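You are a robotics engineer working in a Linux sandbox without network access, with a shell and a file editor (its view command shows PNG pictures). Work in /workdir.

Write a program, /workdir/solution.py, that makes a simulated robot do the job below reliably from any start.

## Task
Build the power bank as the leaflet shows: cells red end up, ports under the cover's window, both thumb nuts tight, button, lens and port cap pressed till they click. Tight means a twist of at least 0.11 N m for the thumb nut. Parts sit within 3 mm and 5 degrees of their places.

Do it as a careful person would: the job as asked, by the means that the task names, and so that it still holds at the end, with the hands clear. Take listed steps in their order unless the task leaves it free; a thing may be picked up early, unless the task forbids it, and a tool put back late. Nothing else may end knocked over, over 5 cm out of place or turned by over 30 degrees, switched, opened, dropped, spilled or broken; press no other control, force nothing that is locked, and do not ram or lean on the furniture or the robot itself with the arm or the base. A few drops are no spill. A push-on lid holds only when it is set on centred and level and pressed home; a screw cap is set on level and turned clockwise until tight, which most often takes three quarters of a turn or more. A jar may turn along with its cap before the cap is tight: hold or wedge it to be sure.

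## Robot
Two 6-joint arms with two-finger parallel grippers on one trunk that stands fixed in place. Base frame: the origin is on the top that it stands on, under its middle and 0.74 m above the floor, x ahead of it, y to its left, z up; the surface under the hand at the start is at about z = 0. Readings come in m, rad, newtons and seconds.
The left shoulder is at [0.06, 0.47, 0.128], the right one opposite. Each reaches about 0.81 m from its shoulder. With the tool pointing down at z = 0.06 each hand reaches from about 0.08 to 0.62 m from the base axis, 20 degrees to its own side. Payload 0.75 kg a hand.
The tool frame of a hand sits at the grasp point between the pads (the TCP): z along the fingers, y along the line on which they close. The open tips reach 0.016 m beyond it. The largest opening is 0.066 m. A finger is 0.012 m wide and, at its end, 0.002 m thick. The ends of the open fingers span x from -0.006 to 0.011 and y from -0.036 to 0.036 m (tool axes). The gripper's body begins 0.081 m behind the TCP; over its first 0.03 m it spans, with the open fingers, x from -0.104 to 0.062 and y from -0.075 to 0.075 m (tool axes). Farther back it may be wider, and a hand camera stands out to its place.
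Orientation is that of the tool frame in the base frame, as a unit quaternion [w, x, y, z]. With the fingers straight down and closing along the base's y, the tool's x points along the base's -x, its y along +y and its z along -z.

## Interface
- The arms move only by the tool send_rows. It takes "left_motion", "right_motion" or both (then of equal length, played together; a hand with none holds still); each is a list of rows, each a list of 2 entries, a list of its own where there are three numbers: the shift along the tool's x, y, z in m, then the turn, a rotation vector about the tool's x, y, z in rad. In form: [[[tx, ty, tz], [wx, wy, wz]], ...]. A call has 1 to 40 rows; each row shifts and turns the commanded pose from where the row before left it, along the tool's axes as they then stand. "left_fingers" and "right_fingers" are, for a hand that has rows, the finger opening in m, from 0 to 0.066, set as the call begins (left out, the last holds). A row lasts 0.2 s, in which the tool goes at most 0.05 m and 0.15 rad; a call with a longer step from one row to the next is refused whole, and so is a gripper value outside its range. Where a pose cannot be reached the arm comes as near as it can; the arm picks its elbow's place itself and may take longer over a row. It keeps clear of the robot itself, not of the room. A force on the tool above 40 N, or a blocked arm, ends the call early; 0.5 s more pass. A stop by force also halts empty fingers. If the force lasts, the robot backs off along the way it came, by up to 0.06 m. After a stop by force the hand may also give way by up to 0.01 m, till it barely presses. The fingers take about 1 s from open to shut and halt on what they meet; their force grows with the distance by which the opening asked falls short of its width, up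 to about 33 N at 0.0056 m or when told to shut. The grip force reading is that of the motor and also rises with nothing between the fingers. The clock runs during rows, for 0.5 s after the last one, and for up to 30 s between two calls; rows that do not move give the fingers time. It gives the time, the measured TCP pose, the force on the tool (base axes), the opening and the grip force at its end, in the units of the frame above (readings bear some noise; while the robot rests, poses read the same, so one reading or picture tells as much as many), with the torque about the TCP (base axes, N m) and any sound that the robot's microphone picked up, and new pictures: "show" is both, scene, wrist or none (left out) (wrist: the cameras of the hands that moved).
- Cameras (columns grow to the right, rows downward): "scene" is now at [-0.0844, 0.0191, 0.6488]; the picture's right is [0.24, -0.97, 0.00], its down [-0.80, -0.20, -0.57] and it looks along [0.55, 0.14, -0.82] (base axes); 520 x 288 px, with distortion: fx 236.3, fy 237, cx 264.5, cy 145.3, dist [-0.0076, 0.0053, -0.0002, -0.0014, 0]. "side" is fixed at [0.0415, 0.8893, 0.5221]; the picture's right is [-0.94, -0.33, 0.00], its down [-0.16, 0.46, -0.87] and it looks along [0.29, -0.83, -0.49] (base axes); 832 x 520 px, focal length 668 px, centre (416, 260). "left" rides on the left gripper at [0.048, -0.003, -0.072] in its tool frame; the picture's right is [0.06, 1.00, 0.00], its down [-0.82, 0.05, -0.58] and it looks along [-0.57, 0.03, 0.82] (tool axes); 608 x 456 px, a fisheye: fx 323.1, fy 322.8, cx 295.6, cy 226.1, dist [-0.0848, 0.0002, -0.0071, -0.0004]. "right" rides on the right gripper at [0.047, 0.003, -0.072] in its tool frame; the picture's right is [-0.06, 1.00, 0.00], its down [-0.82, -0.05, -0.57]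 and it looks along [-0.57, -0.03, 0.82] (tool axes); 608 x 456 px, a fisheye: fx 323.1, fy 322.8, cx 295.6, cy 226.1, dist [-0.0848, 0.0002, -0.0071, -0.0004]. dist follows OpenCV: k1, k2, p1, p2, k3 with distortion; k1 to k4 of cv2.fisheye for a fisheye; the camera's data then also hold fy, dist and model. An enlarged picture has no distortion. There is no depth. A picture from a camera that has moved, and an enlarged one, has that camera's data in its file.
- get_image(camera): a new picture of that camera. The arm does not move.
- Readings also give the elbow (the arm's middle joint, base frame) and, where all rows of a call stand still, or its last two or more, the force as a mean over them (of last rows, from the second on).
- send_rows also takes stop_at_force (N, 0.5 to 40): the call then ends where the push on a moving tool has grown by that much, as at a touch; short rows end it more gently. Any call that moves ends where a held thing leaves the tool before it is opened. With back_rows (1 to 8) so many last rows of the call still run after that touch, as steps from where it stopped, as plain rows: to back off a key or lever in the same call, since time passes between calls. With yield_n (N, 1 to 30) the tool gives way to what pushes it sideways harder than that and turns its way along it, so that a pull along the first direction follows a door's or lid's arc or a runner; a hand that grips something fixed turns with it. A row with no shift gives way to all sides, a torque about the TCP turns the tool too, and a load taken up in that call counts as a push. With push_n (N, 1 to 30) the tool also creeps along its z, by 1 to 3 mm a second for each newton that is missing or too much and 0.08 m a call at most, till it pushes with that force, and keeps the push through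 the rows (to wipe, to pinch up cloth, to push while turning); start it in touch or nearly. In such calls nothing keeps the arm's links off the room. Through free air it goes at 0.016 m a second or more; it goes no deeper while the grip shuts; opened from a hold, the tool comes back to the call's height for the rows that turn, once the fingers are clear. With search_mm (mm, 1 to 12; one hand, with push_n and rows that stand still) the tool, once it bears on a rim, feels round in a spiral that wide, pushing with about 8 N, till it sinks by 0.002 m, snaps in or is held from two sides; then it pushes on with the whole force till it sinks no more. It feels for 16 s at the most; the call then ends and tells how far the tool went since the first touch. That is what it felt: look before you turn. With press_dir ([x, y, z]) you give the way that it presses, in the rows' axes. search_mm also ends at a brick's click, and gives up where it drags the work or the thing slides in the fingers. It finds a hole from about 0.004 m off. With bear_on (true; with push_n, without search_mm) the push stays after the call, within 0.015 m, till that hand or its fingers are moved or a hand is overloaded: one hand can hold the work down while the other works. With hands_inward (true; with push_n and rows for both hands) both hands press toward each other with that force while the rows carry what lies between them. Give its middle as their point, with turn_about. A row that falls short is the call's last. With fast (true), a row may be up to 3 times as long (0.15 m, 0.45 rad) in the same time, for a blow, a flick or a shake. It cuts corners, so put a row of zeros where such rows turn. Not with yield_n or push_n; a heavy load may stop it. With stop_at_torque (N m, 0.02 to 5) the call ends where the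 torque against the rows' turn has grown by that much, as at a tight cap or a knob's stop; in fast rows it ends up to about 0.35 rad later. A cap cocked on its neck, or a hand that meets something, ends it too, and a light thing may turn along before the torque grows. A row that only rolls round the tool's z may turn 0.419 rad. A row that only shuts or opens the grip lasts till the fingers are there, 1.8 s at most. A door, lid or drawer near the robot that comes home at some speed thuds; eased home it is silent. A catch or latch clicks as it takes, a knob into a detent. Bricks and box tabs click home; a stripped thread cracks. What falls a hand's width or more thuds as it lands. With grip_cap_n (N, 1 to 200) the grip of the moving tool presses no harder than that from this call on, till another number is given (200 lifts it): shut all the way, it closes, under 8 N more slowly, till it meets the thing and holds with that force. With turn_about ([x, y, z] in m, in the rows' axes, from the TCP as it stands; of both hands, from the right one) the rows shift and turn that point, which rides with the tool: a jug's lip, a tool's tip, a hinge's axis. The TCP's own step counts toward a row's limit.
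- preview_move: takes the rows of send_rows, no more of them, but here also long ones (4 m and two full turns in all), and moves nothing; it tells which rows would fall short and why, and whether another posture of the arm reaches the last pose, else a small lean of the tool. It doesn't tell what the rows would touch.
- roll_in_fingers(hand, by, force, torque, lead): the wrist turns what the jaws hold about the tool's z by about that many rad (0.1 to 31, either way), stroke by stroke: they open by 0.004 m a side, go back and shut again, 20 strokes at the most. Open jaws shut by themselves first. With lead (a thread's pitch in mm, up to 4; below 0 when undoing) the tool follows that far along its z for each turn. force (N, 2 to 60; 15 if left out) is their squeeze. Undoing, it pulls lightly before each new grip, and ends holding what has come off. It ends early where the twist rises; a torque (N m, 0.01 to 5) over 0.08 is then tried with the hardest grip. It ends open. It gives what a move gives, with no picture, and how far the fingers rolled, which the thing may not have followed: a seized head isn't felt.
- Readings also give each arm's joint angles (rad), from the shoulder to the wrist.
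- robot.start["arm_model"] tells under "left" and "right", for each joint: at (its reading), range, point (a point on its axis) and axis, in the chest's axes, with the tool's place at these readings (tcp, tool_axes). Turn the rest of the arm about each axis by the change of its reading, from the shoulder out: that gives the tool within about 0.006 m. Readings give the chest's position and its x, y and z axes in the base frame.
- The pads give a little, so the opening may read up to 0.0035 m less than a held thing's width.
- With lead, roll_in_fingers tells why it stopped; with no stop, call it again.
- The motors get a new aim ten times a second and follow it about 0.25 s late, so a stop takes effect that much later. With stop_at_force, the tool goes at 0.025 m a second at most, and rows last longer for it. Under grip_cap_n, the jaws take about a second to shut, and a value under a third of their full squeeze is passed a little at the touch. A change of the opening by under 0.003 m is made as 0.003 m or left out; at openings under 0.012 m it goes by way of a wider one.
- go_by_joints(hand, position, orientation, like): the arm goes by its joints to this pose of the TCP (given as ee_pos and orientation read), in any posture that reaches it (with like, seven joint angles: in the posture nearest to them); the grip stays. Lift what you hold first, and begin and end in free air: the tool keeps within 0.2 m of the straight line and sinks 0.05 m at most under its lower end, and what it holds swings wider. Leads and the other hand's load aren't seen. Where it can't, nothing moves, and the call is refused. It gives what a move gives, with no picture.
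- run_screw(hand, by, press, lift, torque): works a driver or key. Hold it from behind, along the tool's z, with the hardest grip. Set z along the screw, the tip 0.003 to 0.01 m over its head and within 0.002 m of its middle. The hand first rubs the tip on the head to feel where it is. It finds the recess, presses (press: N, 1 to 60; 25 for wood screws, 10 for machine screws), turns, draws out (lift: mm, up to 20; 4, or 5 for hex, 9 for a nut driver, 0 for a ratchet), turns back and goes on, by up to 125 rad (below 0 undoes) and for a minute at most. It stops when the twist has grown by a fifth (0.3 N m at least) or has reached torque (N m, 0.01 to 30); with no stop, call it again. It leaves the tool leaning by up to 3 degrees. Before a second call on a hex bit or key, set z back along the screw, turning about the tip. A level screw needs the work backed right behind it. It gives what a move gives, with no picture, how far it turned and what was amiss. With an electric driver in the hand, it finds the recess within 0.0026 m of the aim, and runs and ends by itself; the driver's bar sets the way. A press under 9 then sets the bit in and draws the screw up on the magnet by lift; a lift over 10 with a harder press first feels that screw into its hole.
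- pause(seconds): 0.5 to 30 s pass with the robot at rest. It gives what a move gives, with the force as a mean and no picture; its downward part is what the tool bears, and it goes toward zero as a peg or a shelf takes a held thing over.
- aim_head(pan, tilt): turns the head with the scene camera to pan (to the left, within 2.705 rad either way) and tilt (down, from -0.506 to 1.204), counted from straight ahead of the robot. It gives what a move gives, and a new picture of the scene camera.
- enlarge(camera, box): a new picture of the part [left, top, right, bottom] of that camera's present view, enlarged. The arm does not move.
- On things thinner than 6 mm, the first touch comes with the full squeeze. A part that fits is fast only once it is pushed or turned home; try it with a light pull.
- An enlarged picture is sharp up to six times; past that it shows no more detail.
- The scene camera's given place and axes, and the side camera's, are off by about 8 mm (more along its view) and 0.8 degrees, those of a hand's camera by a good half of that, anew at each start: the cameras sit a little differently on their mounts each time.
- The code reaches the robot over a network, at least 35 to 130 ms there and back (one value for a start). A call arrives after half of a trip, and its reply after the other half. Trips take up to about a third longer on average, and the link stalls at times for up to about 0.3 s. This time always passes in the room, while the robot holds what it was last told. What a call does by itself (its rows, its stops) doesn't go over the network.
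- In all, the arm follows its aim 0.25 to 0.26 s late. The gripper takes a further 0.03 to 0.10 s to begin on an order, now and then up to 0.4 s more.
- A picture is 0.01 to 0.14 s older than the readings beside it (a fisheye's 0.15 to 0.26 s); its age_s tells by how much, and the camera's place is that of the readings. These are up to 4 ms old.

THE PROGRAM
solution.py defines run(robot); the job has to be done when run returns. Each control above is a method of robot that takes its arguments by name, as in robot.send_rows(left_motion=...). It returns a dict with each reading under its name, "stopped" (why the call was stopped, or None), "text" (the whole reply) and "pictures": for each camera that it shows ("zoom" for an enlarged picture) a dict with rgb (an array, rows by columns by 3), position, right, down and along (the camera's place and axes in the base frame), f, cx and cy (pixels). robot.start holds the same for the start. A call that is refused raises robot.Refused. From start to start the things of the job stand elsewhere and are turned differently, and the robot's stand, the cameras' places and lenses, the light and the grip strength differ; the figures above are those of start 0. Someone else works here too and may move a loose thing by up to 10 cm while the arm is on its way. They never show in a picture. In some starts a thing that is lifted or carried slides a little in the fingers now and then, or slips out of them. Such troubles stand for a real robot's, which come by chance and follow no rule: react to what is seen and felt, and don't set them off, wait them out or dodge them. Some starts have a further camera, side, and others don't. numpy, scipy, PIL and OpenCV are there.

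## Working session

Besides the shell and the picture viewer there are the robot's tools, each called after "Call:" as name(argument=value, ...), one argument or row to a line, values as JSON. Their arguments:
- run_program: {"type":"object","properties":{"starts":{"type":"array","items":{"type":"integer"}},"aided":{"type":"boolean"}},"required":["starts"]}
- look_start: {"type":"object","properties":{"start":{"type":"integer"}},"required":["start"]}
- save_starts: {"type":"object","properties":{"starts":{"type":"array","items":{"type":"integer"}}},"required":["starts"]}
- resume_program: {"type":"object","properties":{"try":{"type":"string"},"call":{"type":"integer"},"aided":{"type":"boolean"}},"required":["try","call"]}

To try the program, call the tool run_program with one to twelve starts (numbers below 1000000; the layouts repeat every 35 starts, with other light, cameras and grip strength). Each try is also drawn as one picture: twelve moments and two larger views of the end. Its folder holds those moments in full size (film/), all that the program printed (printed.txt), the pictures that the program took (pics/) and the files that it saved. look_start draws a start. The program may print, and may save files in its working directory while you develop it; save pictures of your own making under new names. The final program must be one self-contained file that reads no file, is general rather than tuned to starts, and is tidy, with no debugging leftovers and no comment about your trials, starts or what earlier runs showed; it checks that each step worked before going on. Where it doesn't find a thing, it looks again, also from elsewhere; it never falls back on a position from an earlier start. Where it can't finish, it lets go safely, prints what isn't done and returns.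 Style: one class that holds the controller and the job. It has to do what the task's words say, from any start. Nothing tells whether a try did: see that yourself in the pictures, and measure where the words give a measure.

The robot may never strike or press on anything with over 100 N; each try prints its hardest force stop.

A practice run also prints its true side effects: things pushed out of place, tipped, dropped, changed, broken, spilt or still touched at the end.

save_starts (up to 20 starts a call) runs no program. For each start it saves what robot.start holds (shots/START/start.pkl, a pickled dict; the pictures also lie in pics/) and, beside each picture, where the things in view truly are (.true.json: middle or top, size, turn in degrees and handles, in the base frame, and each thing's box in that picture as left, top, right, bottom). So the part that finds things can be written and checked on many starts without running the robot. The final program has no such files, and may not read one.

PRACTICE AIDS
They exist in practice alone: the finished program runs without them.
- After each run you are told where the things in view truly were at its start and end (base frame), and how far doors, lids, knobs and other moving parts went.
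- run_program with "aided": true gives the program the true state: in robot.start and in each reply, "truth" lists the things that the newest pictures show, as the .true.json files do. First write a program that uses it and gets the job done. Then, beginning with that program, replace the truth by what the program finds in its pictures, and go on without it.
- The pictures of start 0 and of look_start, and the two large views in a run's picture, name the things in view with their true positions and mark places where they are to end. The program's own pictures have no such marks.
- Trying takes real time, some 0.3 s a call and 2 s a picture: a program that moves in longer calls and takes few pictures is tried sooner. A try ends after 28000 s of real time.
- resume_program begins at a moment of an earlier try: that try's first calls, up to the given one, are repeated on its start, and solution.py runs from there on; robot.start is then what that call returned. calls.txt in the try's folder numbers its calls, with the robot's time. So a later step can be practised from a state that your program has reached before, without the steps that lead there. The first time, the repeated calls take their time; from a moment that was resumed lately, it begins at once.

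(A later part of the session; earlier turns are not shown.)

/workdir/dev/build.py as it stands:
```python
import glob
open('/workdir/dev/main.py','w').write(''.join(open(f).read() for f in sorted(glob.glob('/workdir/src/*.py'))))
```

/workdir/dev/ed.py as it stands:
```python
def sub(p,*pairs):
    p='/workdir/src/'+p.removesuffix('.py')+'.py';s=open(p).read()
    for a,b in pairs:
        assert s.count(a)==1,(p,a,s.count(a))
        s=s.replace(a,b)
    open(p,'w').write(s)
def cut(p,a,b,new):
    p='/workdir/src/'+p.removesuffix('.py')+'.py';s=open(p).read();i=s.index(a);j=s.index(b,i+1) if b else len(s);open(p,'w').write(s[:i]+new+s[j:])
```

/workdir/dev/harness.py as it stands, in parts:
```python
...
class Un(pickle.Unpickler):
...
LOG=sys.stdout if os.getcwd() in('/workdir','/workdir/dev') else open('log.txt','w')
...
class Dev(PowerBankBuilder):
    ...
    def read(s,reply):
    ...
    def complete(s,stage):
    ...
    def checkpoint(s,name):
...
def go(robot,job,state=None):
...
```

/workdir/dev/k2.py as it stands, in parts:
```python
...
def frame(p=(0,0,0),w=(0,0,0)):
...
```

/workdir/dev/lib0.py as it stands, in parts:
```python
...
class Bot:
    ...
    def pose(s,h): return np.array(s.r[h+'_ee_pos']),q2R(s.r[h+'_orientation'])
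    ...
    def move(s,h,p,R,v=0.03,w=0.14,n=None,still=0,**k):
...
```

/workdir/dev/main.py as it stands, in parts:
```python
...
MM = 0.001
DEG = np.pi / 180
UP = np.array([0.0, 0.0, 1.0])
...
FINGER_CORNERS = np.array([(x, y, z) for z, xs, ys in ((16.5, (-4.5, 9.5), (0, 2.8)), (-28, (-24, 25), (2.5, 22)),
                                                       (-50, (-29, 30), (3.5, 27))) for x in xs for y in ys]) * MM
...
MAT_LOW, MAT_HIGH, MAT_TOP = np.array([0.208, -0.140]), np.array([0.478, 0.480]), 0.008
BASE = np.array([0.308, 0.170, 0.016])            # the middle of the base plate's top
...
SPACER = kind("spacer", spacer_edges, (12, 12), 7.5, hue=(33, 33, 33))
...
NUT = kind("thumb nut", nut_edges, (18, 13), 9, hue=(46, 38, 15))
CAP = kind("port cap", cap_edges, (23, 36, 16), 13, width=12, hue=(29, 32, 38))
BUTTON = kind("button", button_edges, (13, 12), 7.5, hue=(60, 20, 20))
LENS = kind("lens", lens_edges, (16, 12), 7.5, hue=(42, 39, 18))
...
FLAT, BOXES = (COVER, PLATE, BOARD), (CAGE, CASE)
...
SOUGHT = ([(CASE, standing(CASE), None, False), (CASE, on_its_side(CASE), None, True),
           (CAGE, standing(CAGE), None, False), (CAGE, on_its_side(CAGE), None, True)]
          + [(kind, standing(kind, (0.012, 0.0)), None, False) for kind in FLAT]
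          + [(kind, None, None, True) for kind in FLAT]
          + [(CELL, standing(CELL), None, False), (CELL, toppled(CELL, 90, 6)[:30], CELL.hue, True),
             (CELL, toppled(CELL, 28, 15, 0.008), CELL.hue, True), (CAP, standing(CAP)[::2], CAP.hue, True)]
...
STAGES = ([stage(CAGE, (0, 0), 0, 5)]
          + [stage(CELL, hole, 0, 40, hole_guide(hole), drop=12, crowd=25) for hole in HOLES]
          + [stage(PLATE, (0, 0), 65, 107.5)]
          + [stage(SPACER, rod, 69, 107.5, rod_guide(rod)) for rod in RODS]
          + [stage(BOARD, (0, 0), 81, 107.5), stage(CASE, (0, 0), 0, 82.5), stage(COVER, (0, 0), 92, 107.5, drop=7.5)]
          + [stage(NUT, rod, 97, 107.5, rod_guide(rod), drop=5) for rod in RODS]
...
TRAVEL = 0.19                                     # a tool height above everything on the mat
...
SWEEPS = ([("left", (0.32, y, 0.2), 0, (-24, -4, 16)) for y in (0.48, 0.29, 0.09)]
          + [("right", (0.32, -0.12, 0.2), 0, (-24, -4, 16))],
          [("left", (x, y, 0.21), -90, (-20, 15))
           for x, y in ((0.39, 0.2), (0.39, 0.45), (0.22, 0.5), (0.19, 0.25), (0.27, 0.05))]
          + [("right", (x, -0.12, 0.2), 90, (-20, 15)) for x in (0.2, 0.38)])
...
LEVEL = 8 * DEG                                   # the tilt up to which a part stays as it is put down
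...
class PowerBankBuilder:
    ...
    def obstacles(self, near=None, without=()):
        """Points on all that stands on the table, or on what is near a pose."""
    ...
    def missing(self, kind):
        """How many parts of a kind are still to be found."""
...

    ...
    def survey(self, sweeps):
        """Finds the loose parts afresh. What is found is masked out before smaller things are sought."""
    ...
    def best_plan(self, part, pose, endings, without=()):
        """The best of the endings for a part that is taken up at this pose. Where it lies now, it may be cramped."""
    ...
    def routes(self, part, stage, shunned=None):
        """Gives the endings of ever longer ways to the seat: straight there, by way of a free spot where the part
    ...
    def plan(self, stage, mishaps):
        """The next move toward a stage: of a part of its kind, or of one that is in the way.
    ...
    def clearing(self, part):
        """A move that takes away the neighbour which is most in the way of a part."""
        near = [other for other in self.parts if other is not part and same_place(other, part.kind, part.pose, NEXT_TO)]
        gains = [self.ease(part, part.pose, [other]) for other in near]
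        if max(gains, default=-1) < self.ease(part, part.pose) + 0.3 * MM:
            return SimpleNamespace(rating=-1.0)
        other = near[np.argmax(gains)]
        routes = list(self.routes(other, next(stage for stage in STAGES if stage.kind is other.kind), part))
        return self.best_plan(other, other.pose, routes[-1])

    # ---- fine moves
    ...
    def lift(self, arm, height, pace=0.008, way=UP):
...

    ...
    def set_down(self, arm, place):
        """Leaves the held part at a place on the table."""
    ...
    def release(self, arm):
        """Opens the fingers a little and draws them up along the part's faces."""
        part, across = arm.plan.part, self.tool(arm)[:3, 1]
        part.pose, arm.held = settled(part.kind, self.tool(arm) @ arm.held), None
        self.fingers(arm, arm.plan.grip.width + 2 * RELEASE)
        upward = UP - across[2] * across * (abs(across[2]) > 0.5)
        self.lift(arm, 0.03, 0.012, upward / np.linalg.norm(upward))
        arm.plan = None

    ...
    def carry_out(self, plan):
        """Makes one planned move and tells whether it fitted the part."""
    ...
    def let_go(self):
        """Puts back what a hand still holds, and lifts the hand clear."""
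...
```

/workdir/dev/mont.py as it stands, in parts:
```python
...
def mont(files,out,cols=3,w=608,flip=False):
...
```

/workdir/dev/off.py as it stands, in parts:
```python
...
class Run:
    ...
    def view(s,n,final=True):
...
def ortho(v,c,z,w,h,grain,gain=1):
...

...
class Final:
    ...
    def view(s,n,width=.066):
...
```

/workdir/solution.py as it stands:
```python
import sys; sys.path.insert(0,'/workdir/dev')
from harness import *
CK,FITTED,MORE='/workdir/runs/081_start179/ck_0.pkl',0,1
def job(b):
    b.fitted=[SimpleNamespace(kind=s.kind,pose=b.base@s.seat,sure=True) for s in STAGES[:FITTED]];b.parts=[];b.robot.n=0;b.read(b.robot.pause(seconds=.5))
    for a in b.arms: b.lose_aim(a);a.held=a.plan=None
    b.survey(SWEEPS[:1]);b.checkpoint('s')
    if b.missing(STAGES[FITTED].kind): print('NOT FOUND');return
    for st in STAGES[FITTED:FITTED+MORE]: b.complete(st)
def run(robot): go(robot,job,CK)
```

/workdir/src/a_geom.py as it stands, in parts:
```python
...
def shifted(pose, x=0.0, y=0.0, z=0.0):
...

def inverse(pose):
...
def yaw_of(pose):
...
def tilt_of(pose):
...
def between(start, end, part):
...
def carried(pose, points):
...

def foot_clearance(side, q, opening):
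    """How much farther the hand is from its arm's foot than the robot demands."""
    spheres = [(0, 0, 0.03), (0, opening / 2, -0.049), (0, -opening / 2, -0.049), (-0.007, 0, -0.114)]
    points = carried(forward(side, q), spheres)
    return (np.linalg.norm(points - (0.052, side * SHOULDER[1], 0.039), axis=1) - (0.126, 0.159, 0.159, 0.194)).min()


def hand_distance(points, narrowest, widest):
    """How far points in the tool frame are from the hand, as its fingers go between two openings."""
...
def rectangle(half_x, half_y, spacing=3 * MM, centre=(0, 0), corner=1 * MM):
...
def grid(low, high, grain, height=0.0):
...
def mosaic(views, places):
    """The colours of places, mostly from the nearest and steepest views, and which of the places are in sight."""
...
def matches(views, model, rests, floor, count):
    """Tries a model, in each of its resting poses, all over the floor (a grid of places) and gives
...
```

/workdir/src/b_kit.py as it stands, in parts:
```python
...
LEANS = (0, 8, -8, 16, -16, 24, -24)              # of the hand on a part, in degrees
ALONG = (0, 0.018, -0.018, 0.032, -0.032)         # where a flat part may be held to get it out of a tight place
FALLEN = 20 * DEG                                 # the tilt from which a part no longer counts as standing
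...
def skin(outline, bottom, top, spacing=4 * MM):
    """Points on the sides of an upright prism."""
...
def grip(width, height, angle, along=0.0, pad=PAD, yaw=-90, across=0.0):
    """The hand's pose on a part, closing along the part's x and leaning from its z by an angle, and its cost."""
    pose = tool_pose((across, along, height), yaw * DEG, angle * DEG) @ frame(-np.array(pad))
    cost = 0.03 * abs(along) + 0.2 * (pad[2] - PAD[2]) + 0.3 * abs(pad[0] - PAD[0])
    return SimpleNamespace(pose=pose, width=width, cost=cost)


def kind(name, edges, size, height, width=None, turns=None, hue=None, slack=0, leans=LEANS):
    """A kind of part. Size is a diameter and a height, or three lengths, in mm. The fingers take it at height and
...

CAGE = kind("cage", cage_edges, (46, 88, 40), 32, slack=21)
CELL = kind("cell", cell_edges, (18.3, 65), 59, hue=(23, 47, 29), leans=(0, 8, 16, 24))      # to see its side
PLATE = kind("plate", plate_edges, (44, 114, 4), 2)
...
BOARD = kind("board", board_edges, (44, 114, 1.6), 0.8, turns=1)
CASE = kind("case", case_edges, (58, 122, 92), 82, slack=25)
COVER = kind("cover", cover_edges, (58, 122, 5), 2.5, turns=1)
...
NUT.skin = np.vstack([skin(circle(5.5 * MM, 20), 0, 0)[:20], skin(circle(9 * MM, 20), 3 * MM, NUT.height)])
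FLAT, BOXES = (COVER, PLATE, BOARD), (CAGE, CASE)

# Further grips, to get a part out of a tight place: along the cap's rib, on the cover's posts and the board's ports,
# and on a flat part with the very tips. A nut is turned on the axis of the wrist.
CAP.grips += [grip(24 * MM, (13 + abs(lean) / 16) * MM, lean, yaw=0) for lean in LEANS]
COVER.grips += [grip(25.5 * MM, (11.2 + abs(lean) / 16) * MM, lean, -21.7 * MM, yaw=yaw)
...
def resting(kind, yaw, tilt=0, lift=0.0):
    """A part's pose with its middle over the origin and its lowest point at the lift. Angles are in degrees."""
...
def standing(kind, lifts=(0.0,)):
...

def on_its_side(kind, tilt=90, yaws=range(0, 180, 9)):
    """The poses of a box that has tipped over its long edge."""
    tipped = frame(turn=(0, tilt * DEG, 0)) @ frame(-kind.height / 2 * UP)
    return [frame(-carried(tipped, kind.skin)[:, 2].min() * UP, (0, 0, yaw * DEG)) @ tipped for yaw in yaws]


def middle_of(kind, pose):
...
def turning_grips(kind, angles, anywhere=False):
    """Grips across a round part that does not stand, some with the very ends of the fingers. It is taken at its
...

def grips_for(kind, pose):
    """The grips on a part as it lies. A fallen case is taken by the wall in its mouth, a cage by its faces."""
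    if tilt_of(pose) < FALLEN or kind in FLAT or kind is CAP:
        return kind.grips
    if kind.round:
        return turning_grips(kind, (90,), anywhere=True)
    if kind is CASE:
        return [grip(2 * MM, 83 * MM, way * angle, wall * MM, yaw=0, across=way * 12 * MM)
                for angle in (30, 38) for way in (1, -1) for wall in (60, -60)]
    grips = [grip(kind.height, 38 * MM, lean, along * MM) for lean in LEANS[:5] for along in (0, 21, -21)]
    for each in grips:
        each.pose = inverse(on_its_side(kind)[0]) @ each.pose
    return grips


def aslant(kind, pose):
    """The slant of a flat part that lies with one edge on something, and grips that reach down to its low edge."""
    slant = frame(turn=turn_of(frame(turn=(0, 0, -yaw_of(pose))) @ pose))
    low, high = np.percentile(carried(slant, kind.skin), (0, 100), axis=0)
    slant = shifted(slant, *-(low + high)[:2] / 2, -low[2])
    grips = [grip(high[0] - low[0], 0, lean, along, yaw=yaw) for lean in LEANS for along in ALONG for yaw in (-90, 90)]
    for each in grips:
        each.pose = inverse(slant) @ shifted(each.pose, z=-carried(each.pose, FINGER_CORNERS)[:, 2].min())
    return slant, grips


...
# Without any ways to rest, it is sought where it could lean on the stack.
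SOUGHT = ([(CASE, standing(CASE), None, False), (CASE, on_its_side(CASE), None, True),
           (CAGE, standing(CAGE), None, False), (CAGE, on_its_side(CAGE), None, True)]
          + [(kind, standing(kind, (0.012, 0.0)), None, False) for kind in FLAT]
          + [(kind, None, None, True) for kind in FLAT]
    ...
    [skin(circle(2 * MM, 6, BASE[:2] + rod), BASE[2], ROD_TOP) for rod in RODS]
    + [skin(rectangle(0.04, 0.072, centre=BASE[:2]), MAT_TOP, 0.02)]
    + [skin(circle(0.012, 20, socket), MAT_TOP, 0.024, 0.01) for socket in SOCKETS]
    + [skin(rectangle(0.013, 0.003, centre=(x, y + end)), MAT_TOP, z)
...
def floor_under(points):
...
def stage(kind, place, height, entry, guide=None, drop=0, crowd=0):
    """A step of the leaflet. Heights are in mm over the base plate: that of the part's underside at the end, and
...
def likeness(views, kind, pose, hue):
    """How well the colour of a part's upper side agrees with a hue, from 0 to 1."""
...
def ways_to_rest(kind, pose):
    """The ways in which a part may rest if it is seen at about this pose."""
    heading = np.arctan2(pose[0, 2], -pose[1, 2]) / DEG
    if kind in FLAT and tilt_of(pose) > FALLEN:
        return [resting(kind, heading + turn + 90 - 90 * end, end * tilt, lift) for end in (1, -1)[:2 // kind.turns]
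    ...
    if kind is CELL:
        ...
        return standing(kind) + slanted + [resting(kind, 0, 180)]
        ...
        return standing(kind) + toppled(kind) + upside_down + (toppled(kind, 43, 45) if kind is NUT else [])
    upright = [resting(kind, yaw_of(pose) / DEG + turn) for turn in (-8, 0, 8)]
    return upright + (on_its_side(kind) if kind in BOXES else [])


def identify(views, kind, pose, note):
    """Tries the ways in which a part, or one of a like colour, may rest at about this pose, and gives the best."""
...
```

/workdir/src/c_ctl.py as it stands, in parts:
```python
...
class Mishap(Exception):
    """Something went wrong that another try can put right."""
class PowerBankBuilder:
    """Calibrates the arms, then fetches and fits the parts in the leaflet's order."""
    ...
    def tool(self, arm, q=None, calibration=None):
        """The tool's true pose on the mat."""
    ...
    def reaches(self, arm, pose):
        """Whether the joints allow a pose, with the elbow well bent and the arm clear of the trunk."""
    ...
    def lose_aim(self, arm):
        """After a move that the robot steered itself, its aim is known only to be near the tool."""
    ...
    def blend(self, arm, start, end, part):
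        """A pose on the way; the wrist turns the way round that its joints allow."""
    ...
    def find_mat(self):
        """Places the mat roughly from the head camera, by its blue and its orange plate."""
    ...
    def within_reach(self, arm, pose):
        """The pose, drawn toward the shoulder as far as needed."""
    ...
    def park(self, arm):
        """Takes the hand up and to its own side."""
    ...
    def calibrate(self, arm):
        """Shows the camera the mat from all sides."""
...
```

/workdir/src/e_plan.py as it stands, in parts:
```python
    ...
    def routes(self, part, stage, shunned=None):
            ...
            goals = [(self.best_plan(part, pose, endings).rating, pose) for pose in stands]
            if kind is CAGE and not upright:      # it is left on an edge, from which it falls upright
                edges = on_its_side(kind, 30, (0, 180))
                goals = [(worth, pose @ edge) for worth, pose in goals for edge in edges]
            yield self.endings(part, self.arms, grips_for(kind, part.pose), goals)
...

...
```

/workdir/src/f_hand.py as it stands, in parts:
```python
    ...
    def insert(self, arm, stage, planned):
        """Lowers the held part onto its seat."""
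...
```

```bash
cd /workdir; sed -n 140,262p src/b_kit.py | grep -n "" | sed -n 1,5p >/dev/null; python3 - <<'E'
import sys;sys.path.insert(0,'dev')
from ed import *
sub('b_kit',
('ALONG = (0, 0.018, -0.018, 0.032, -0.032)         # where a flat part may be held to get it out of a tight place',
 'ALONG = np.array((0, 18, -18, 32, -32, 48, -48)) * MM      # where a flat part may be held, out of a tight place'),
('''    return SimpleNamespace(pose=pose, width=width, cost=cost)
''','''    return SimpleNamespace(pose=pose, width=width, least=width, cost=cost)
'''),
('''# Further grips, to get a part out of a tight place: along the cap's rib, on the cover's posts and the board's ports,
# and on a flat part with the very tips. A nut is turned on the axis of the wrist.
''','''
def rolled_grip(kind, roll, lean, along):
    """A grip on a box from another side of its length. If it is not square to the faces, the box may turn in it."""
    square, roll = roll == 90, roll * DEG
    held = grip(kind.width * np.cos(roll) + kind.height * np.sin(roll), 15 * MM * square, lean, along)
    held.pose = frame(kind.height / 2 * UP, (0, -roll, 0)) @ held.pose
    held.least, held.cost = kind.height, held.cost + 1.5 * MM * (not square)
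    return held


# Further grips, to get a part out of a tight place or off its side: round the cage, on the wall in the case's mouth,
# along the cap's rib, on the cover's posts and the board's ports, and on a flat part with the very tips.
# A nut is turned on the axis of the wrist.
CAGE.grips += [rolled_grip(CAGE, roll, lean, along * MM)
               for roll in range(15, 91, 15) for lean in (0, 14, -14) for along in (0, 21, -21)]
CASE.grips += [grip(2 * MM, 83 * MM, way * angle, wall * MM, yaw=0, across=way * 12 * MM)
               for angle in (30, 38) for way in (1, -1) for wall in (60, -60)]
'''),
('''def on_its_side(kind, tilt=90, yaws=range(0, 180, 9)):
    """The poses of a box that has tipped over its long edge."""
    tipped = frame(turn=(0, tilt * DEG, 0)) @ frame(-kind.height / 2 * UP)
    return [frame(-carried(tipped, kind.skin)[:, 2].min() * UP, (0, 0, yaw * DEG)) @ tipped for yaw in yaws]
''','''def tipped(kind, tilts, yaws, pitches=(0,)):
    """The poses of a box that has tipped over its long edge, and by a pitch over its short one."""
    poses = [frame(turn=(pitch * DEG, 0, 0)) @ frame(turn=(0, tilt * DEG, 0)) @ frame(-kind.height / 2 * UP)
             for tilt in tilts for pitch in pitches]
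    return [frame(-carried(pose, kind.skin)[:, 2].min() * UP, (0, 0, yaw * DEG)) @ pose for pose in poses for yaw in yaws]
'''),
('''SOUGHT = ([(CASE, standing(CASE), None, False), (CASE, on_its_side(CASE), None, True),
           (CAGE, standing(CAGE), None, False), (CAGE, on_its_side(CAGE), None, True)]
''','''SOUGHT = ([(kind, standing(kind), None, False) for kind in BOXES]
          + [(kind, tipped(kind, range(-75, 91, 15), range(0, 180, 9)), kind.hue, True) for kind in BOXES]
'''),
('CAGE = kind("cage", cage_edges, (46, 88, 40), 32, slack=21)','CAGE = kind("cage", cage_edges, (46, 88, 40), 32, hue=(34, 33, 32), slack=21)'),
('CASE = kind("case", case_edges, (58, 122, 92), 82, slack=25)','CASE = kind("case", case_edges, (58, 122, 92), 82, hue=(62, 26, 12), slack=25)'),
('FLAT, BOXES = (COVER, PLATE, BOARD), (CAGE, CASE)','FLAT, BOXES = (COVER, PLATE, BOARD), (CASE, CAGE)'),
('''    upright = [resting(kind, yaw_of(pose) / DEG + turn) for turn in (-8, 0, 8)]
    return upright + (on_its_side(kind) if kind in BOXES else [])
''','''    yaws = yaw_of(pose) / DEG + np.array((-8, 0, 8))
    if kind in BOXES:
        return tipped(kind, range(-75, 91, 15), yaws, (0, 14, -14)) + tipped(kind, [90], range(0, 180, 9))
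    return [resting(kind, yaw) for yaw in yaws]
'''))
cut('b_kit','def grips_for(kind, pose):','def aslant(','''def grips_for(kind, pose):
    return turning_grips(kind, (90,), anywhere=True) if kind.round and tilt_of(pose) > FALLEN else kind.grips


''')
sub('e_plan',('''            if kind is CAGE and not upright:      # it is left on an edge, from which it falls upright
                edges = on_its_side(kind, 30, (0, 180))
''','''            if kind is CAGE and tilt_of(part.pose) > LEVEL:      # it is left on an edge, from which it falls upright
                edges = tipped(kind, (30, -30), [0])
'''))
E
sed -n 64,98p src/f_hand.py; sed -n 84,104p src/e_plan.py
```

```text
    # ---- taking and leaving

    def pick(self, plan):
        """Measures the part once more, takes it and lifts it."""
        arm, part, kind, width = plan.arm, plan.part, plan.part.kind, plan.grip.width
        arm.plan, part.sure, opening = plan, False, min(width + 2 * plan.gape, OPEN)
        by_wall = kind is CASE and tilt_of(plan.start) > 45 * DEG
        back = plan.start[:3, 2] if by_wall else UP
        blocked = self.travel(arm, shifted(plan.start @ plan.grip.pose, *0.03 * back), fingers=opening)["stopped"]
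        wide, spread = self.look(arm), (0.004, 0.004, 0.0003, 0.004, 0.004, 0.08)
        rough = fit([wide], kind.edges, plan.start, spread, 3 * MM)
        view = self.close_look(arm, wide, carried(rough.pose, kind.skin))
        found = fit([view], kind.edges, rough.pose, spread, 1 * MM)
        self.note("measure", kind.name, 1000 * gap(plan.start, found.pose), round(rough.share, 2), round(found.share, 2))
        self.fits.append((self.robot.n, kind.name, found.pose, view.pose))
        if max(rough.share, found.share) < 0.45:
            raise Mishap("it is no longer where it was seen")
        plan.start = part.pose = found.pose
        pose = part.pose @ plan.grip.pose
        near, tolerance = shifted(pose, *0.022 * by_wall * back), 0.55 * MM if opening < width + 2 * GAPE else 1 * MM
        if blocked or not self.line_up(arm, near, PAD, 0.018 * (not by_wall), tolerance=tolerance):
            arm.barred.append(pose)
            raise Mishap("the hand does not get over it")
        if by_wall:
            self.move(arm, pose, pace=0.005)
        else:
            self.lower(arm, self.tool(arm)[2, 3] - pose[2, 3])
        self.note("at grip", 1000 * step(pose, self.tool(arm)))
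        self.fingers(arm, 0, grip_cap_n=CASE_SQUEEZE if kind is CASE and not by_wall else 200)
        self.note("shut", arm.width, 1000 * step(pose, self.tool(arm)))
        if not width - 4 * MM < arm.width < width + 2 * MM:
            arm.barred.append(pose)
            raise Mishap("the fingers did not close on it")
        off = carried(inverse(self.tool(arm)) @ pose, PAD) - PAD

    def routes(self, part, stage, shunned=None):
        """Gives the endings of ever longer ways to the seat: straight there, by way of a free spot where the part
        is stood up, and by way of one more spot where it can be taken better."""
        kind, upright = part.kind, tilt_of(part.pose) < FALLEN
        endings = self.seatings(part, stage)
        yield endings
        spots = self.free_spots(part, shunned)
        if upright or not kind.round:
            stands = [shifted(resting(kind, yaw), *spot) for spot in spots for yaw in range(0, 360 // kind.turns, 30)]
            goals = [(self.best_plan(part, pose, endings).rating, pose) for pose in stands]
            if kind is CAGE and tilt_of(part.pose) > LEVEL:      # it is left on an edge, from which it falls upright
                edges = tipped(kind, (30, -30), [0])
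                goals = [(worth, pose @ edge) for worth, pose in goals for edge in edges]
            yield self.endings(part, self.arms, grips_for(kind, part.pose), goals)
            if kind in FLAT and tilt_of(part.pose) > LEVEL:
                slant, grips = aslant(kind, part.pose)
                yield self.endings(part, self.arms, grips, [(worth, pose @ slant) for worth, pose in goals])
            return
        worths = [self.best_plan(part, shifted(resting(kind, 0), *spot), endings).rating for spot in spots]
        stands = standing(kind) if kind is CELL else toppled(kind, 14)
```

```bash
cd /workdir; python3 - <<'E'
import sys;sys.path.insert(0,'dev')
from ed import *
sub('f_hand',
('''        by_wall = kind is CASE and tilt_of(plan.start) > 45 * DEG
        back = plan.start[:3, 2] if by_wall else UP
''','''        by_wall = kind is CASE and width < kind.width
        back = plan.start[:3, 2] if by_wall else way_out(plan.start @ plan.grip.pose)
        aslope = back[2] < 0.99
'''),
('shifted(pose, *0.022 * by_wall * back), 0.55','shifted(pose, *0.022 * aslope * back), 0.55'),
('0.018 * (not by_wall), tolerance','0.018 * (not aslope), tolerance'),
('''        if by_wall:
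            self.move''','''        if aslope:
            self.move'''),
('if not width - 4 * MM < arm.width','if not plan.grip.least - 4 * MM < arm.width'),
('''        """Opens the fingers a little and draws them up along the part's faces."""
        part, across = arm.plan.part, self.tool(arm)[:3, 1]
''','''        """Opens the fingers a little and draws them away."""
        part = arm.plan.part
'''),
('''        upward = UP - across[2] * across * (abs(across[2]) > 0.5)
        self.lift(arm, 0.03, 0.012, upward / np.linalg.norm(upward))
''','''        self.lift(arm, 0.03, 0.012, way_out(self.tool(arm)))
'''))
sub('a_geom',('''def foot_clearance(''','''def way_out(pose):
    """The way, as nearly up as it can be, in which the fingers slide along what lies between them."""
    across = pose[:3, 1]
    upward = UP - across[2] * across * (abs(across[2]) > 0.3)
    return upward / np.linalg.norm(upward)


def foot_clearance('''))
E
python3 dev/build.py; cd dev; cat > t103.py <<'E'
from off import *
r=Run('082_start179');vs=[r.view(l['n']) for l in r.looks if l['n']<=40]
floor=grid((0.02,-0.28),(0.55,0.61),1.5*MM);floor[...,2]=floor_under(floor)
for kind,rests,hue,closely in SOUGHT[:4]:
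    t=time.time();m=matches(vs,kind.edges,rests,floor,30 if hue else 3)
    rated=sorted([(s*(likeness(vs,kind,p,hue) if hue else 1),s,p) for s,p in m],key=lambda e:-e[0])
    print(kind.name,len(rests),'%.1fs'%(time.time()-t))
    for a,s,p in rated[:4]: print('   %.2f %.2f'%(a,s),1000*middle_of(kind,p),'tilt %.0f yaw %.0f'%(tilt_of(p)/DEG,yaw_of(p)/DEG))
    if kind is CASE and hue:
        P=rated[0][2];pts=carried(P,kind.skin);pts=pts[pts[:,2]>.03];c=np.median(mosaic(vs,.35*pts.mean(0)+.65*pts[None])[0][0],axis=0);print(100*c/c.sum())
p=rated[0][2];t=time.time();import main;main.note=print
g=identify([vs[4],vs[-1]],CAGE,p);print(time.time()-t,g and (1000*middle_of(CAGE,g.pose),tilt_of(g.pose)/DEG,yaw_of(g.pose)/DEG))
E
python3 t103.py
```

```text
case 45 2.5s
   0.61 0.61 [411.5 405.5  54. ] tilt 0 yaw 0
   0.34 0.34 [500. -49.  46.] tilt 0 yaw 0
   0.31 0.31 [411.5 423.5  54. ] tilt 0 yaw 0
cage 45 2.8s
   0.47 0.47 [459.5 282.5  28. ] tilt 0 yaw 0
   0.41 0.41 [314.  171.5  28. ] tilt 0 yaw 0
   0.40 0.40 [480.5 282.5  20. ] tilt 0 yaw 0
case 240 13.0s
   0.64 0.69 [404.   405.5   59.94] tilt 15 yaw 0
   0.53 0.61 [411.5 405.5  54. ] tilt 0 yaw 0
   0.49 0.56 [422. 404.  37.] tilt 90 yaw 0
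   0.47 0.57 [414.5 419.   37. ] tilt 90 yaw 90
[61.   27.64 11.36]
cage 240 9.8s
   0.73 0.74 [491.  282.5  23. ] tilt 90 yaw 0
   0.68 0.70 [453.5  281.    35.39] tilt 75 yaw 0
   0.62 0.64 [ 464.   -194.5    27.39] tilt 75 yaw 90
   0.60 0.79 [255.5  14.   31. ] tilt 90 yaw 0
Traceback (most recent call last):
  File "/workdir/dev/t103.py", line 12, in <module>
    g=identify([vs[4],vs[-1]],CAGE,p);print(time.time()-t,g and (1000*middle_of(CAGE,g.pose),tilt_of(g.pose)/DEG,yaw_of(g.pose)/DEG))
TypeError: identify() missing 1 required positional argument: 'note'
```

```bash
cd /workdir/dev; sed -i 's/identify(\[vs\[4\],vs\[-1\]\],CAGE,p)/identify([vs[4],vs[-1]],CAGE,p,print)/; s/for kind,rests,hue,closely in SOUGHT\[:4\]/for kind,rests,hue,closely in SOUGHT[3:4]/' t103.py; python3 t103.py; cat > t104.py <<'E'
from off import *
import glob
seen=set()
for f in sorted(glob.glob('/workdir/runs/*/ck_0.pkl')+glob.glob('/workdir/runs/*/ck_13.pkl'))[::-1]:
    s=int(f.split('start')[1].split('/')[0].split('_')[0])%35;k=f.split('ck_')[1][:-4]
    if (s,k) in seen: continue
    try: n,d=Un(open(f,'rb')).load()
    except Exception as e: continue
    b=PowerBankBuilder.__new__(PowerBankBuilder);b.leaflet=frame((.505,.15,0));b.__dict__.update(d);b.note=lambda *w:None
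    for a in b.arms: a.barred=[]
    st=STAGES[int(k)];p=[p for p in b.parts if p.kind is st.kind]
    if not p: continue
    seen.add((s,k));t=time.time()
    try: pl=b.plan(st,0);print(s,st.kind.name,'fit' if pl.stage else 'SHIFT '+pl.part.kind.name,'w%.0f r%.1f'%(1000*pl.grip.width,1000*pl.rating),'%.0fs'%(time.time()-t),end=' | ',flush=True)
    except Mishap as m: print(s,k,m)
E
timeout 400 python3 t104.py
```

```text
cage 240 9.7s
   0.73 0.74 [491.  282.5  23. ] tilt 90 yaw 0
   0.68 0.70 [453.5  281.    35.39] tilt 75 yaw 0
   0.62 0.64 [ 464.   -194.5    27.39] tilt 75 yaw 90
   0.60 0.79 [255.5  14.   31. ] tilt 90 yaw 0
identify cage [491.  282.5  23. ] ['cage t68 y-89 z29 0.94 404', 'cage t68 y-89 z29 0.94 404', 'cage t68 y-89 z30 0.94 404', 'cage t68 y-89 z29 0.94 404', 'cage t112 y91 z29 0.94 402']
37.52941966056824 (array([486.34, 282.44,  29.45]), np.float64(67.7694435262751), np.float64(0.6203056851367357))
4 cage fit w46 r5.2 0s | 33 case fit w58 r5.1 0s | 5 cage fit w46 r5.2 0s | 33 cage fit w46 r5.2 0s | 17 case fit w58 r5.1 0s | 16 case fit w58 r5.1 0s | 15 case fit w58 r5.0 0s | 14 case fit w58 r5.1 0s | 13 case fit w58 r5.1 0s | 12 case fit w58 r5.1 0s | 11 case fit w58 r5.0 0s | 10 case fit w58 r5.0 0s | 9 case fit w58 r5.1 0s | 8 case fit w58 r5.0 0s | 7 case fit w58 r5.1 0s | 6 case fit w58 r5.1 0s | 5 case fit w58 r5.1 0s | 4 case fit w58 r5.1 0s | 3 case fit w58 r5.1 0s | 3 cage fit w46 r5.1 0s | 2 cage fit w46 r5.2 0s | 1 case fit w58 r5.1 0s | 1 cage fit w46 r5.0 0s | 0 cage fit w46 r5.1 0s | 29 case fit w58 r5.1 0s | 28 case fit w58 r5.1 0s | 25 case fit w58 r5.1 0s | 24 case fit w58 r5.1 0s | 0 case fit w58 r5.1 0s | 34 case fit w58 r5.1 0s | 32 case fit w58 r5.1 0s | 31 case fit w58 r5.1 0s | 30 case fit w58 r5.0 0s | 27 case fit w58 r5.1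 0s | 2 case fit w58 r5.1 0s | 7 cage fit w46 r5.2 0s | 10 cage fit w46 r4.4 0s | 23 case fit w58 r5.1 0s | 26 case fit w58 r5.1 0s | 22 case fit w58 r5.0 0s | 21 case fit w58 r5.0 0s | 20 case fit w58 r5.1 0s | 19 case fit w58 r5.1 0s | 18 case fit w58 r5.1 0s | 18 cage SHIFT case w58 r4.5 34s | 13 cage fit w46 r1.4 0s | 12 cage fit w46 r5.2 0s | 
```

```bash
cd /workdir/dev; cat > t105.py <<'E'
from off import *
n,d=Un(open('/workdir/runs/082_start179/ck_s.pkl','rb')).load();b=PowerBankBuilder.__new__(PowerBankBuilder);b.__dict__.update(d);b.note=print
p=tipped(CAGE,[-67.8],[.6])[0];p=shifted(p,*(np.array([.4863,.2824,.0295])-middle_of(CAGE,p)));b.parts.append(SimpleNamespace(kind=CAGE,pose=p,sure=True))
t=time.time();pl=b.plan(STAGES[0],0);T=pl.start@pl.grip.pose
print(pl.arm.name,pl.part.kind.name,pl.rating*1000,pl.grip.width,T[:3,:3],1000*T[:3,3],1000*pl.end[:3,3],(pl.end@pl.grip.pose)[:3,2],tilt_of(pl.end)/DEG,time.time()-t)
E
python3 t105.py; python3 t60.py 079_start146 s plate 2>&1 | tail -3 | cut -c1-200; cd ..; cat > dev/res4.py <<'E'
import sys; sys.path.insert(0,'/workdir/dev')
from harness import *
CK,FITTED,MORE='%s',%d,%d
def job(b):
    b.robot.n=0;b.read(b.robot.pause(seconds=.5))
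    for a in b.arms: b.lose_aim(a);a.held=a.plan=None
    b.parts=[p for p in b.parts if p.kind is not STAGES[FITTED].kind]
    b.survey(SWEEPS[:1]);b.checkpoint('s')
    if b.missing(STAGES[FITTED].kind): print('NOT FOUND');return
    for st in STAGES[FITTED:FITTED+MORE]: b.complete(st)
def run(robot): go(robot,job,CK)
E
python3 -c "print(open('dev/res4.py').read()%('/workdir/runs/081_start179/ck_0.pkl',0,1))" > solution.py
```

```text
  level [np.float64(-999.5)]
  level [np.float64(1.0)]
left cage 0.9598184337976565 0.06081118318204309 [[ 0.1  -0.92  0.37]
 [-0.97 -0.01  0.25]
 [-0.22 -0.39 -0.89]] [481.93 282.12  39.9 ] [410.  180.   19.5] [ 0.24  0.25 -0.94] 29.99999999999999 48.88107943534851
  level [np.float64(-9.6)]
  level [np.float64(-10.2)]
there is no room for the fingers
```

Call:
resume_program(
  try="080_start179",
  call=174,
)

```text
start 179: the program ran to its end; ended at 470 s after 106 calls; force stops 0; side effects: none; picture: runs/083_start179/film.png
truly, at the start (base frame, m): cell cage middle [0.418, 0.27, 0.028], turned -90.0 degrees; cell middle [0.248, 0.44, 0.041], turned -90.0 degrees; cell middle [0.248, 0.39, 0.041], turned -90.0 degrees; cell middle [0.214, 0.327, 0.041], turned 3.0 degrees; cell middle [0.224, 0.279, 0.041], turned -63.0 degrees; cell middle [0.3, 0.44, 0.041], turned -90.0 degrees; cell middle [0.3, 0.39, 0.041], turned -90.0 degrees; cell middle [0.3, 0.34, 0.041], turned -90.0 degrees; cell middle [0.289, 0.271, 0.041], turned 90.0 degrees; contact plate middle [0.251, 0.01, 0.022], turned -90.0 degrees; spacer middle [0.337, -0.085, 0.014], turned 3.0 degrees; spacer middle [0.226, -0.148, 0.006], turned -120.0 degrees; charger board middle [0.331, 0.01, 0.026], turned -90.0 degrees; orange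 case middle [0.413, 0.405, 0.054], turned -90.0 degrees; top cover middle [0.418, 0.01, 0.026], turned -90.0 degrees; thumb nut middle [0.297, -0.135, 0.015], turned -8.0 degrees
truly, at the end (base frame, m): cell cage middle [0.307, 0.17, 0.036], turned 90.0 degrees; cell middle [0.248, 0.44, 0.041], turned -90.0 degrees; cell middle [0.248, 0.39, 0.041], turned -90.0 degrees; cell middle [0.214, 0.327, 0.041], turned 3.0 degrees; cell middle [0.224, 0.279, 0.041], turned -64.0 degrees; cell middle [0.3, 0.44, 0.041], turned -90.0 degrees; cell middle [0.3, 0.39, 0.041], turned -90.0 degrees; cell middle [0.3, 0.34, 0.041], turned -90.0 degrees; cell middle [0.289, 0.271, 0.041], turned 90.0 degrees; contact plate middle [0.251, 0.01, 0.022], turned -90.0 degrees; spacer middle [0.337, -0.085, 0.014], turned 3.0 degrees; spacer middle [0.226, -0.148, 0.006], turned -120.0 degrees; charger board middle [0.331, 0.01, 0.026], turned -90.0 degrees; orange case middle [0.413, 0.405, 0.054], turned -90.0 degrees; top cover middle [0.418, 0.01, 0.026], turned -90.0 degrees; thumb nut middle [0.297, -0.135, 0.015], turned -8.0 degrees
fitted 1 cpu 207.2 clock 470 calls 106
```

```bash
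cd /workdir; grep -v "nudge\|line " runs/083_start179/log.txt | cut -c1-230 | head -60; cd dev;  python3 t60.py 079_start146 s plate 2>&1 | sed -n 4,9p | cut -c1-200
```

```text
40 mat [ 0.07 -0.06 -0.06  0.02 -0.04 -0.03] 0.78
49 identify cage [491.  282.5  23. ] ['cage t68 y-89 z29 1.00 354', 'cage t68 y-89 z29 1.00 354', 'cage t68 y-89 z29 1.00 354', 'cage t68 y-89 z29 1.00 354', 'cage t68 y-89 z29 1.00 354']
49 survey case 413 405 54 y-0 t0; cage 487 283 29 y1 t68; cover 418 10 22 y0 t0; plate 251 10 22 y0 t0; board 331 10 21 y-0 t0; cell 289 271 40 y-107 t0; cell 248 440 40 y110 t0; cell 300 440 40 y-177 t0; cell 300 340 40 y9 t0; ce
== s: call 49 clock 316 cpu 103
49   level [np.float64(-999.5)]
49   level [np.float64(0.3)]
49 PLAN left cage shift 0.3 alpha 47 [505.73 283.17  21.82] [410.  180.   19.5] tilts 27 20
53 measure cage [-0.21 -0.08 -0.19  1.5  -1.09  0.11] 1.0 1.0
57 at grip [ 0.37 -0.66  0.17  2.31  1.29 -2.53]
58 shut 0.06 [ 1.16 -2.16  0.5   6.85  5.46 -6.21]
63 held cage [-0.31  1.07 -1.07 36.32  3.06 -4.13] 0.86 from plan [  0.9   -0.76   0.16   4.64 -36.32  -2.12]
67 set [ 0.04  0.63  0.33 -7.17 -1.38  8.17] [-4.8  4.5  5. ]
79 identify cage [409.93 190.75  37.08] ['cage t0 y180 z28 1.00 475', 'cage t0 y180 z28 1.00 475', 'cage t0 y180 z28 1.00 475', 'cage t0 y180 z28 1.00 475', 'cage t0 y180 z28 1.00 475']
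79   level [np.float64(5.2)]
79 PLAN left cage fit 5.2 alpha 8 [409.56 178.1    8.  ] [308. 170.  16.] tilts 8 8
83 measure cage [ 0.22  0.04  0.22 -1.42  1.02  0.86] 1.0 1.0
89 at grip [ -0.35  -0.03   1.76   2.66 -14.23   3.13]
90 shut 0.0453 [ -0.22  -0.22   2.46   3.15 -12.26   2.72]
95 held cage [ 0.24  0.35 -2.62 11.47 -2.72 -1.6 ] 0.98 from plan [ 0.24  0.31 -0.11 11.46 -2.76 -1.59]
100 in [-0.6   0.82 -4.3  12.82 11.25  1.9 ] [0.2 0.6 9. ]
100 down [-0.6   0.82  0.7  12.82 11.25  1.9 ] [0.2 0.6 9. ] 0.0453
106 stack [-0.47  0.77 -0.06 -0.   -0.    4.22] 0.98 48
106 inspect cage [  1.06  -0.13  -0.3   -5.22 -28.72  -1.33] 0.94
== 1: call 106 clock 470 cpu 208
room side lean yaw up floor leaflet hand hand3 q
[ -7.85   1.     0.    19.48   1.    -0.3  221.7   -7.4   -6.78   1.06   0.23   2.     0.01   0.91   2.97]
[  -7.85    1.      0.   -160.52    1.     -0.3   221.7    -7.4    -6.78    1.06    0.23    2.      0.01    0.91    2.97]
[-17.21   1.    16.    19.48   1.    -5.22 215.29 -16.56 -15.8    1.06   0.24   2.03   0.1    0.6   -0.24]
[ -17.63    1.     16.   -160.52    1.     -5.22  220.71  -16.56  -15.8     1.06    0.23    2.05    0.1     0.59    2.9 ]
[-18.28   1.    24.    19.48   1.    -5.87 172.81 -15.14 -15.14   1.11   0.66   1.37  -0.04   1.54  -0.11]
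```

```bash
cd /workdir/dev; cat > t106.py <<'E'
from off import *
r=Run('081_start179');ims=[]
for z in (.016,):
  vs=[r.view(l['n']) for l in r.looks if l['box'] is None and l['arm']=='left']
  vs.sort(key=lambda v:np.linalg.norm(v.pose[:2,3]-BASE[:2]))
  for v in vs[:3]:
    im=ortho([v],BASE,z,.11,.18,.0004,2.0).copy()
    for hx,hy,c in((.04,.072,(0,255,255)),(.03,.062,(255,0,255))):
        h,w=im.shape[:2];cv2.rectangle(im,(int(w/2-hy/.0004),int(h/2-hx/.0004)),(int(w/2+hy/.0004),int(h/2+hx/.0004)),c,1)
    ims.append(im);print(v.n,1000*v.pose[:3,3])
mont(ims,'/workdir/tmp/a.jpg',3,450)
E
python3 t106.py
```

```text
58 [293.02 146.09 259.02]
37 [303.45 218.37 241.71]
52 [336.99 209.13 244.65]
```

View /workdir/tmp/a.jpg

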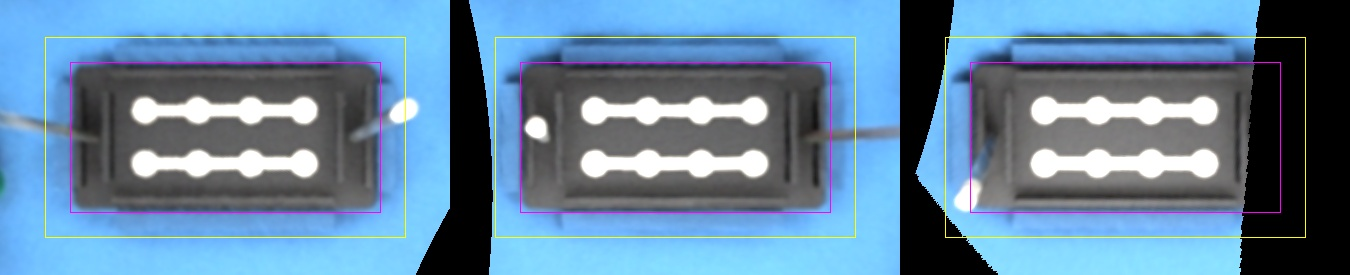

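```bash
cd /workdir; python3 - <<'E'
import sys;sys.path.insert(0,'dev')
from ed import *
sub('b_kit',('''    + [skin(rectangle(0.04, 0.072, centre=BASE[:2]), MAT_TOP, 0.02)]
''','''    + [skin(rectangle(*half, centre=BASE[:2]), MAT_TOP, BASE[2] + MM)
       for half in ((0.031, 0.063), (0.037, 0.045), (0.024, 0.069))]
'''))
E
python3 dev/build.py; (cd dev; python3 t60.py 079_start146 s plate 2>&1 | tail -3 | cut -c1-200)
cat > dev/drop4.py <<'E'
import sys; sys.path.insert(0,'/workdir/dev')
from harness import *
import harness
PLAN,DROPS=%s,%d
for me in range(99):
    try: os.close(os.open('/workdir/tmp/claim_%%d'%%me,os.O_CREAT|os.O_EXCL));break
    except FileExistsError: pass
N=PLAN[me%%len(PLAN)];rng=np.random.default_rng();left=[DROPS]
class Done(Exception): pass
class Dropper(Dev):
    def travel(b,arm,pose,height=TRAVEL,**o):
        if arm.held is not None and arm.plan.stage is not None:
            if not left[0]: b.story+=' OK';b.set_down(arm,arm.plan.start);raise Done
            left[0]-=1;kind=arm.plan.part.kind;T=b.tool(arm);f=rng.uniform(-.5,.85);b.park(b.left if arm is b.right else b.right)
            top=lambda p:b.within_reach(arm,shifted(p,z=max(height-p[2,3],0)))
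            mid=b.blend(arm,top(T),top(pose),max(f,0));way=[top(T)]
            if f<0: mid=between(top(T),T,-1.2*f);way=[]
            a=rng.uniform(0,6.28);turn=rng.uniform(8,22)*DEG*np.array([np.cos(a),np.sin(a),0]);m=mid.copy();m[:3,:3]=frame(turn=turn)[:3,:3]@m[:3,:3]
            if b.reaches(arm,m): mid=m
            b.move(arm,*way,mid);at=middle_of(kind,b.tool(arm)@arm.held);arm.held=None
            b.move(arm,shifted(mid,*rng.uniform(-.015,.015,2),.01),pace=.012,fingers=arm.plan.grip.width+.008)
            b.note('DROP',kind.name,f,1000*at);b.story+='\n %%d at %%.0f %%.0f %%.0f'%%(b.robot.n,*1000*at);raise Mishap('dropped')
        return super().travel(arm,pose,height,**o)
    def survey(b,sweeps):
        super().survey(sweeps);k=STAGES[N].kind
        b.story+=' >'+','.join('(%%.0f %%.0f %%.0f t%%.0f)'%%(*1000*middle_of(p.kind,p.pose),tilt_of(p.pose)/DEG) for p in b.parts if p.kind is k);b.checkpoint('s%%d'%%b.robot.n)
    def note(b,*w):
        print(b.robot.n,*w,file=LOG,flush=True)
        if w[0]=='PLAN': b.story+=' %%s%%s%%.0f'%%(w[2][:2] if w[2]!=STAGES[N].kind.name else '',w[3][0],w[4])
harness.Dev=Dropper
def job(b):
    st=STAGES[N];b.story=st.kind.name;bad=0;rounds=0;main.SOUGHT[:]=[s for s in SOUGHT if s[0] not in (CAP,BUTTON,LENS,NUT,SPACER)]
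    try:
        b.read(b.robot.aim_head(pan=.25,tilt=.96));b.find_mat()
        for arm in b.arms[::-1]: b.calibrate(arm)
        b.survey(SWEEPS[:1])
        while bad<2 and rounds<4*DROPS:
            rounds+=1
            try:
                if not any(p.kind is st.kind for p in b.parts): raise Mishap('not seen')
                b.carry_out(b.plan(st,bad))
            except Mishap as m:
                bad=0 if str(m)=='dropped' else bad+1
                if bad: b.story+=' [%%d %%s]'%%(b.robot.n,str(m)[-22:])
                b.let_go()
                if bad<2: b.survey(SWEEPS[:1+(bad>0)])
    except Done: pass
    finally: print(b.story)
def run(robot): go(robot,job)
E
rm -f tmp/claim_*; python3 -c "print(open('dev/drop4.py').read()%('[0,13,12,0,14,13,0,9,13,12,0,14]',3))" > solution.py; python3 -m py_compile solution.py && echo ok
```

```text
  level [np.float64(-9.6)]
  level [np.float64(-10.2)]
there is no room for the fingers
ok
```

```bash
cd /workdir; sed -i 's/;main.SOUGHT\[:\]=.*$//' dev/drop4.py; cd dev; cat > t107.py <<'E'
from off import *
n,d=Un(open('/workdir/runs/079_start146/ck_s.pkl','rb')).load();b=PowerBankBuilder.__new__(PowerBankBuilder);b.__dict__.update(d)
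p=[p for p in b.parts if p.kind is PLATE][0];ob=b.obstacles(p.pose,[p])
for g in PLATE.grips[7::2]:
    T=p.pose@g.pose;dd=hand_distance(carried(inverse(T),ob),g.width,g.width+.005);i=dd.argmin();print(1000*g.pose[:3,3],'%.1f'%(1000*dd[i]),1000*ob[i],1000*carried(inverse(T),ob[i]))
E
python3 t107.py
```

```text
[ 0.  -2.5 16.2] -19.6 [306.27 117.   123.5 ] [ -4.47  55.82 -99.3 ]
[ 0.  15.5 16.2] -18.3 [306.27 119.   123.5 ] [-20.59  56.49 -99.3 ]
[  0.  -20.5  16.2] -18.4 [308.  116.  123.5] [ 12.01  57.12 -99.3 ]
[ 0.  29.5 16.2] -18.3 [306.27 119.   123.5 ] [-34.59  56.49 -99.3 ]
[  0.  -34.5  16.2] -18.3 [306.27 119.   123.5 ] [ 29.41  56.49 -99.3 ]
[ 0.  45.5 16.2] -18.3 [306.27 119.   123.5 ] [-50.59  56.49 -99.3 ]
[  0.  -50.5  16.2] -18.3 [306.27 117.   123.5 ] [ 43.53  55.82 -99.3 ]
```

```bash
cd /workdir; python3 - <<'E'
import sys;sys.path.insert(0,'dev')
from ed import *
sub('e_plan',('''            if kind in FLAT and tilt_of(part.pose) > LEVEL:
''','''            if kind in FLAT:
'''),
('''        routes = list(self.routes(other, next(stage for stage in STAGES if stage.kind is other.kind), part))
        return self.best_plan(other, other.pose, routes[-1])
''','''        _, *shifts = self.routes(other, next(stage for stage in STAGES if stage.kind is other.kind), part)
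        return self.best_plan(other, other.pose, sum(shifts, []))
'''))
sub('b_kit',('''    """The slant of a flat part that lies with one edge on something, and grips that reach down to its low edge."""''',
'''    """The slant of a flat part, which may lie with one edge on something, and grips that just reach its low edge."""'''),
('''        each.pose = inverse(slant) @ shifted(each.pose, z=-carried(each.pose, FINGER_CORNERS)[:, 2].min())
''','''        each.pose = inverse(slant) @ shifted(each.pose, z=-carried(each.pose, FINGER_CORNERS)[:, 2].min())
        each.cost += 1 * MM
'''))
E
python3 dev/build.py; (cd dev; python3 t60.py 079_start146 s plate 2>&1 | tail -4 | cut -c1-200); rm -f tmp/claim_*; python3 -c "print(open('dev/drop4.py').read()%('[0,13,12,0,14,13,0,9,13,12,0,14]',3))" > solution.py
```

```text
  level [np.float64(-9.6)]
  level [np.float64(-10.2)]
  level [np.float64(-3.9)]
left plate -3.880036045540815 [0.25 0.1  0.01] [0.25 0.55 0.  ] 24.729368209838867
```

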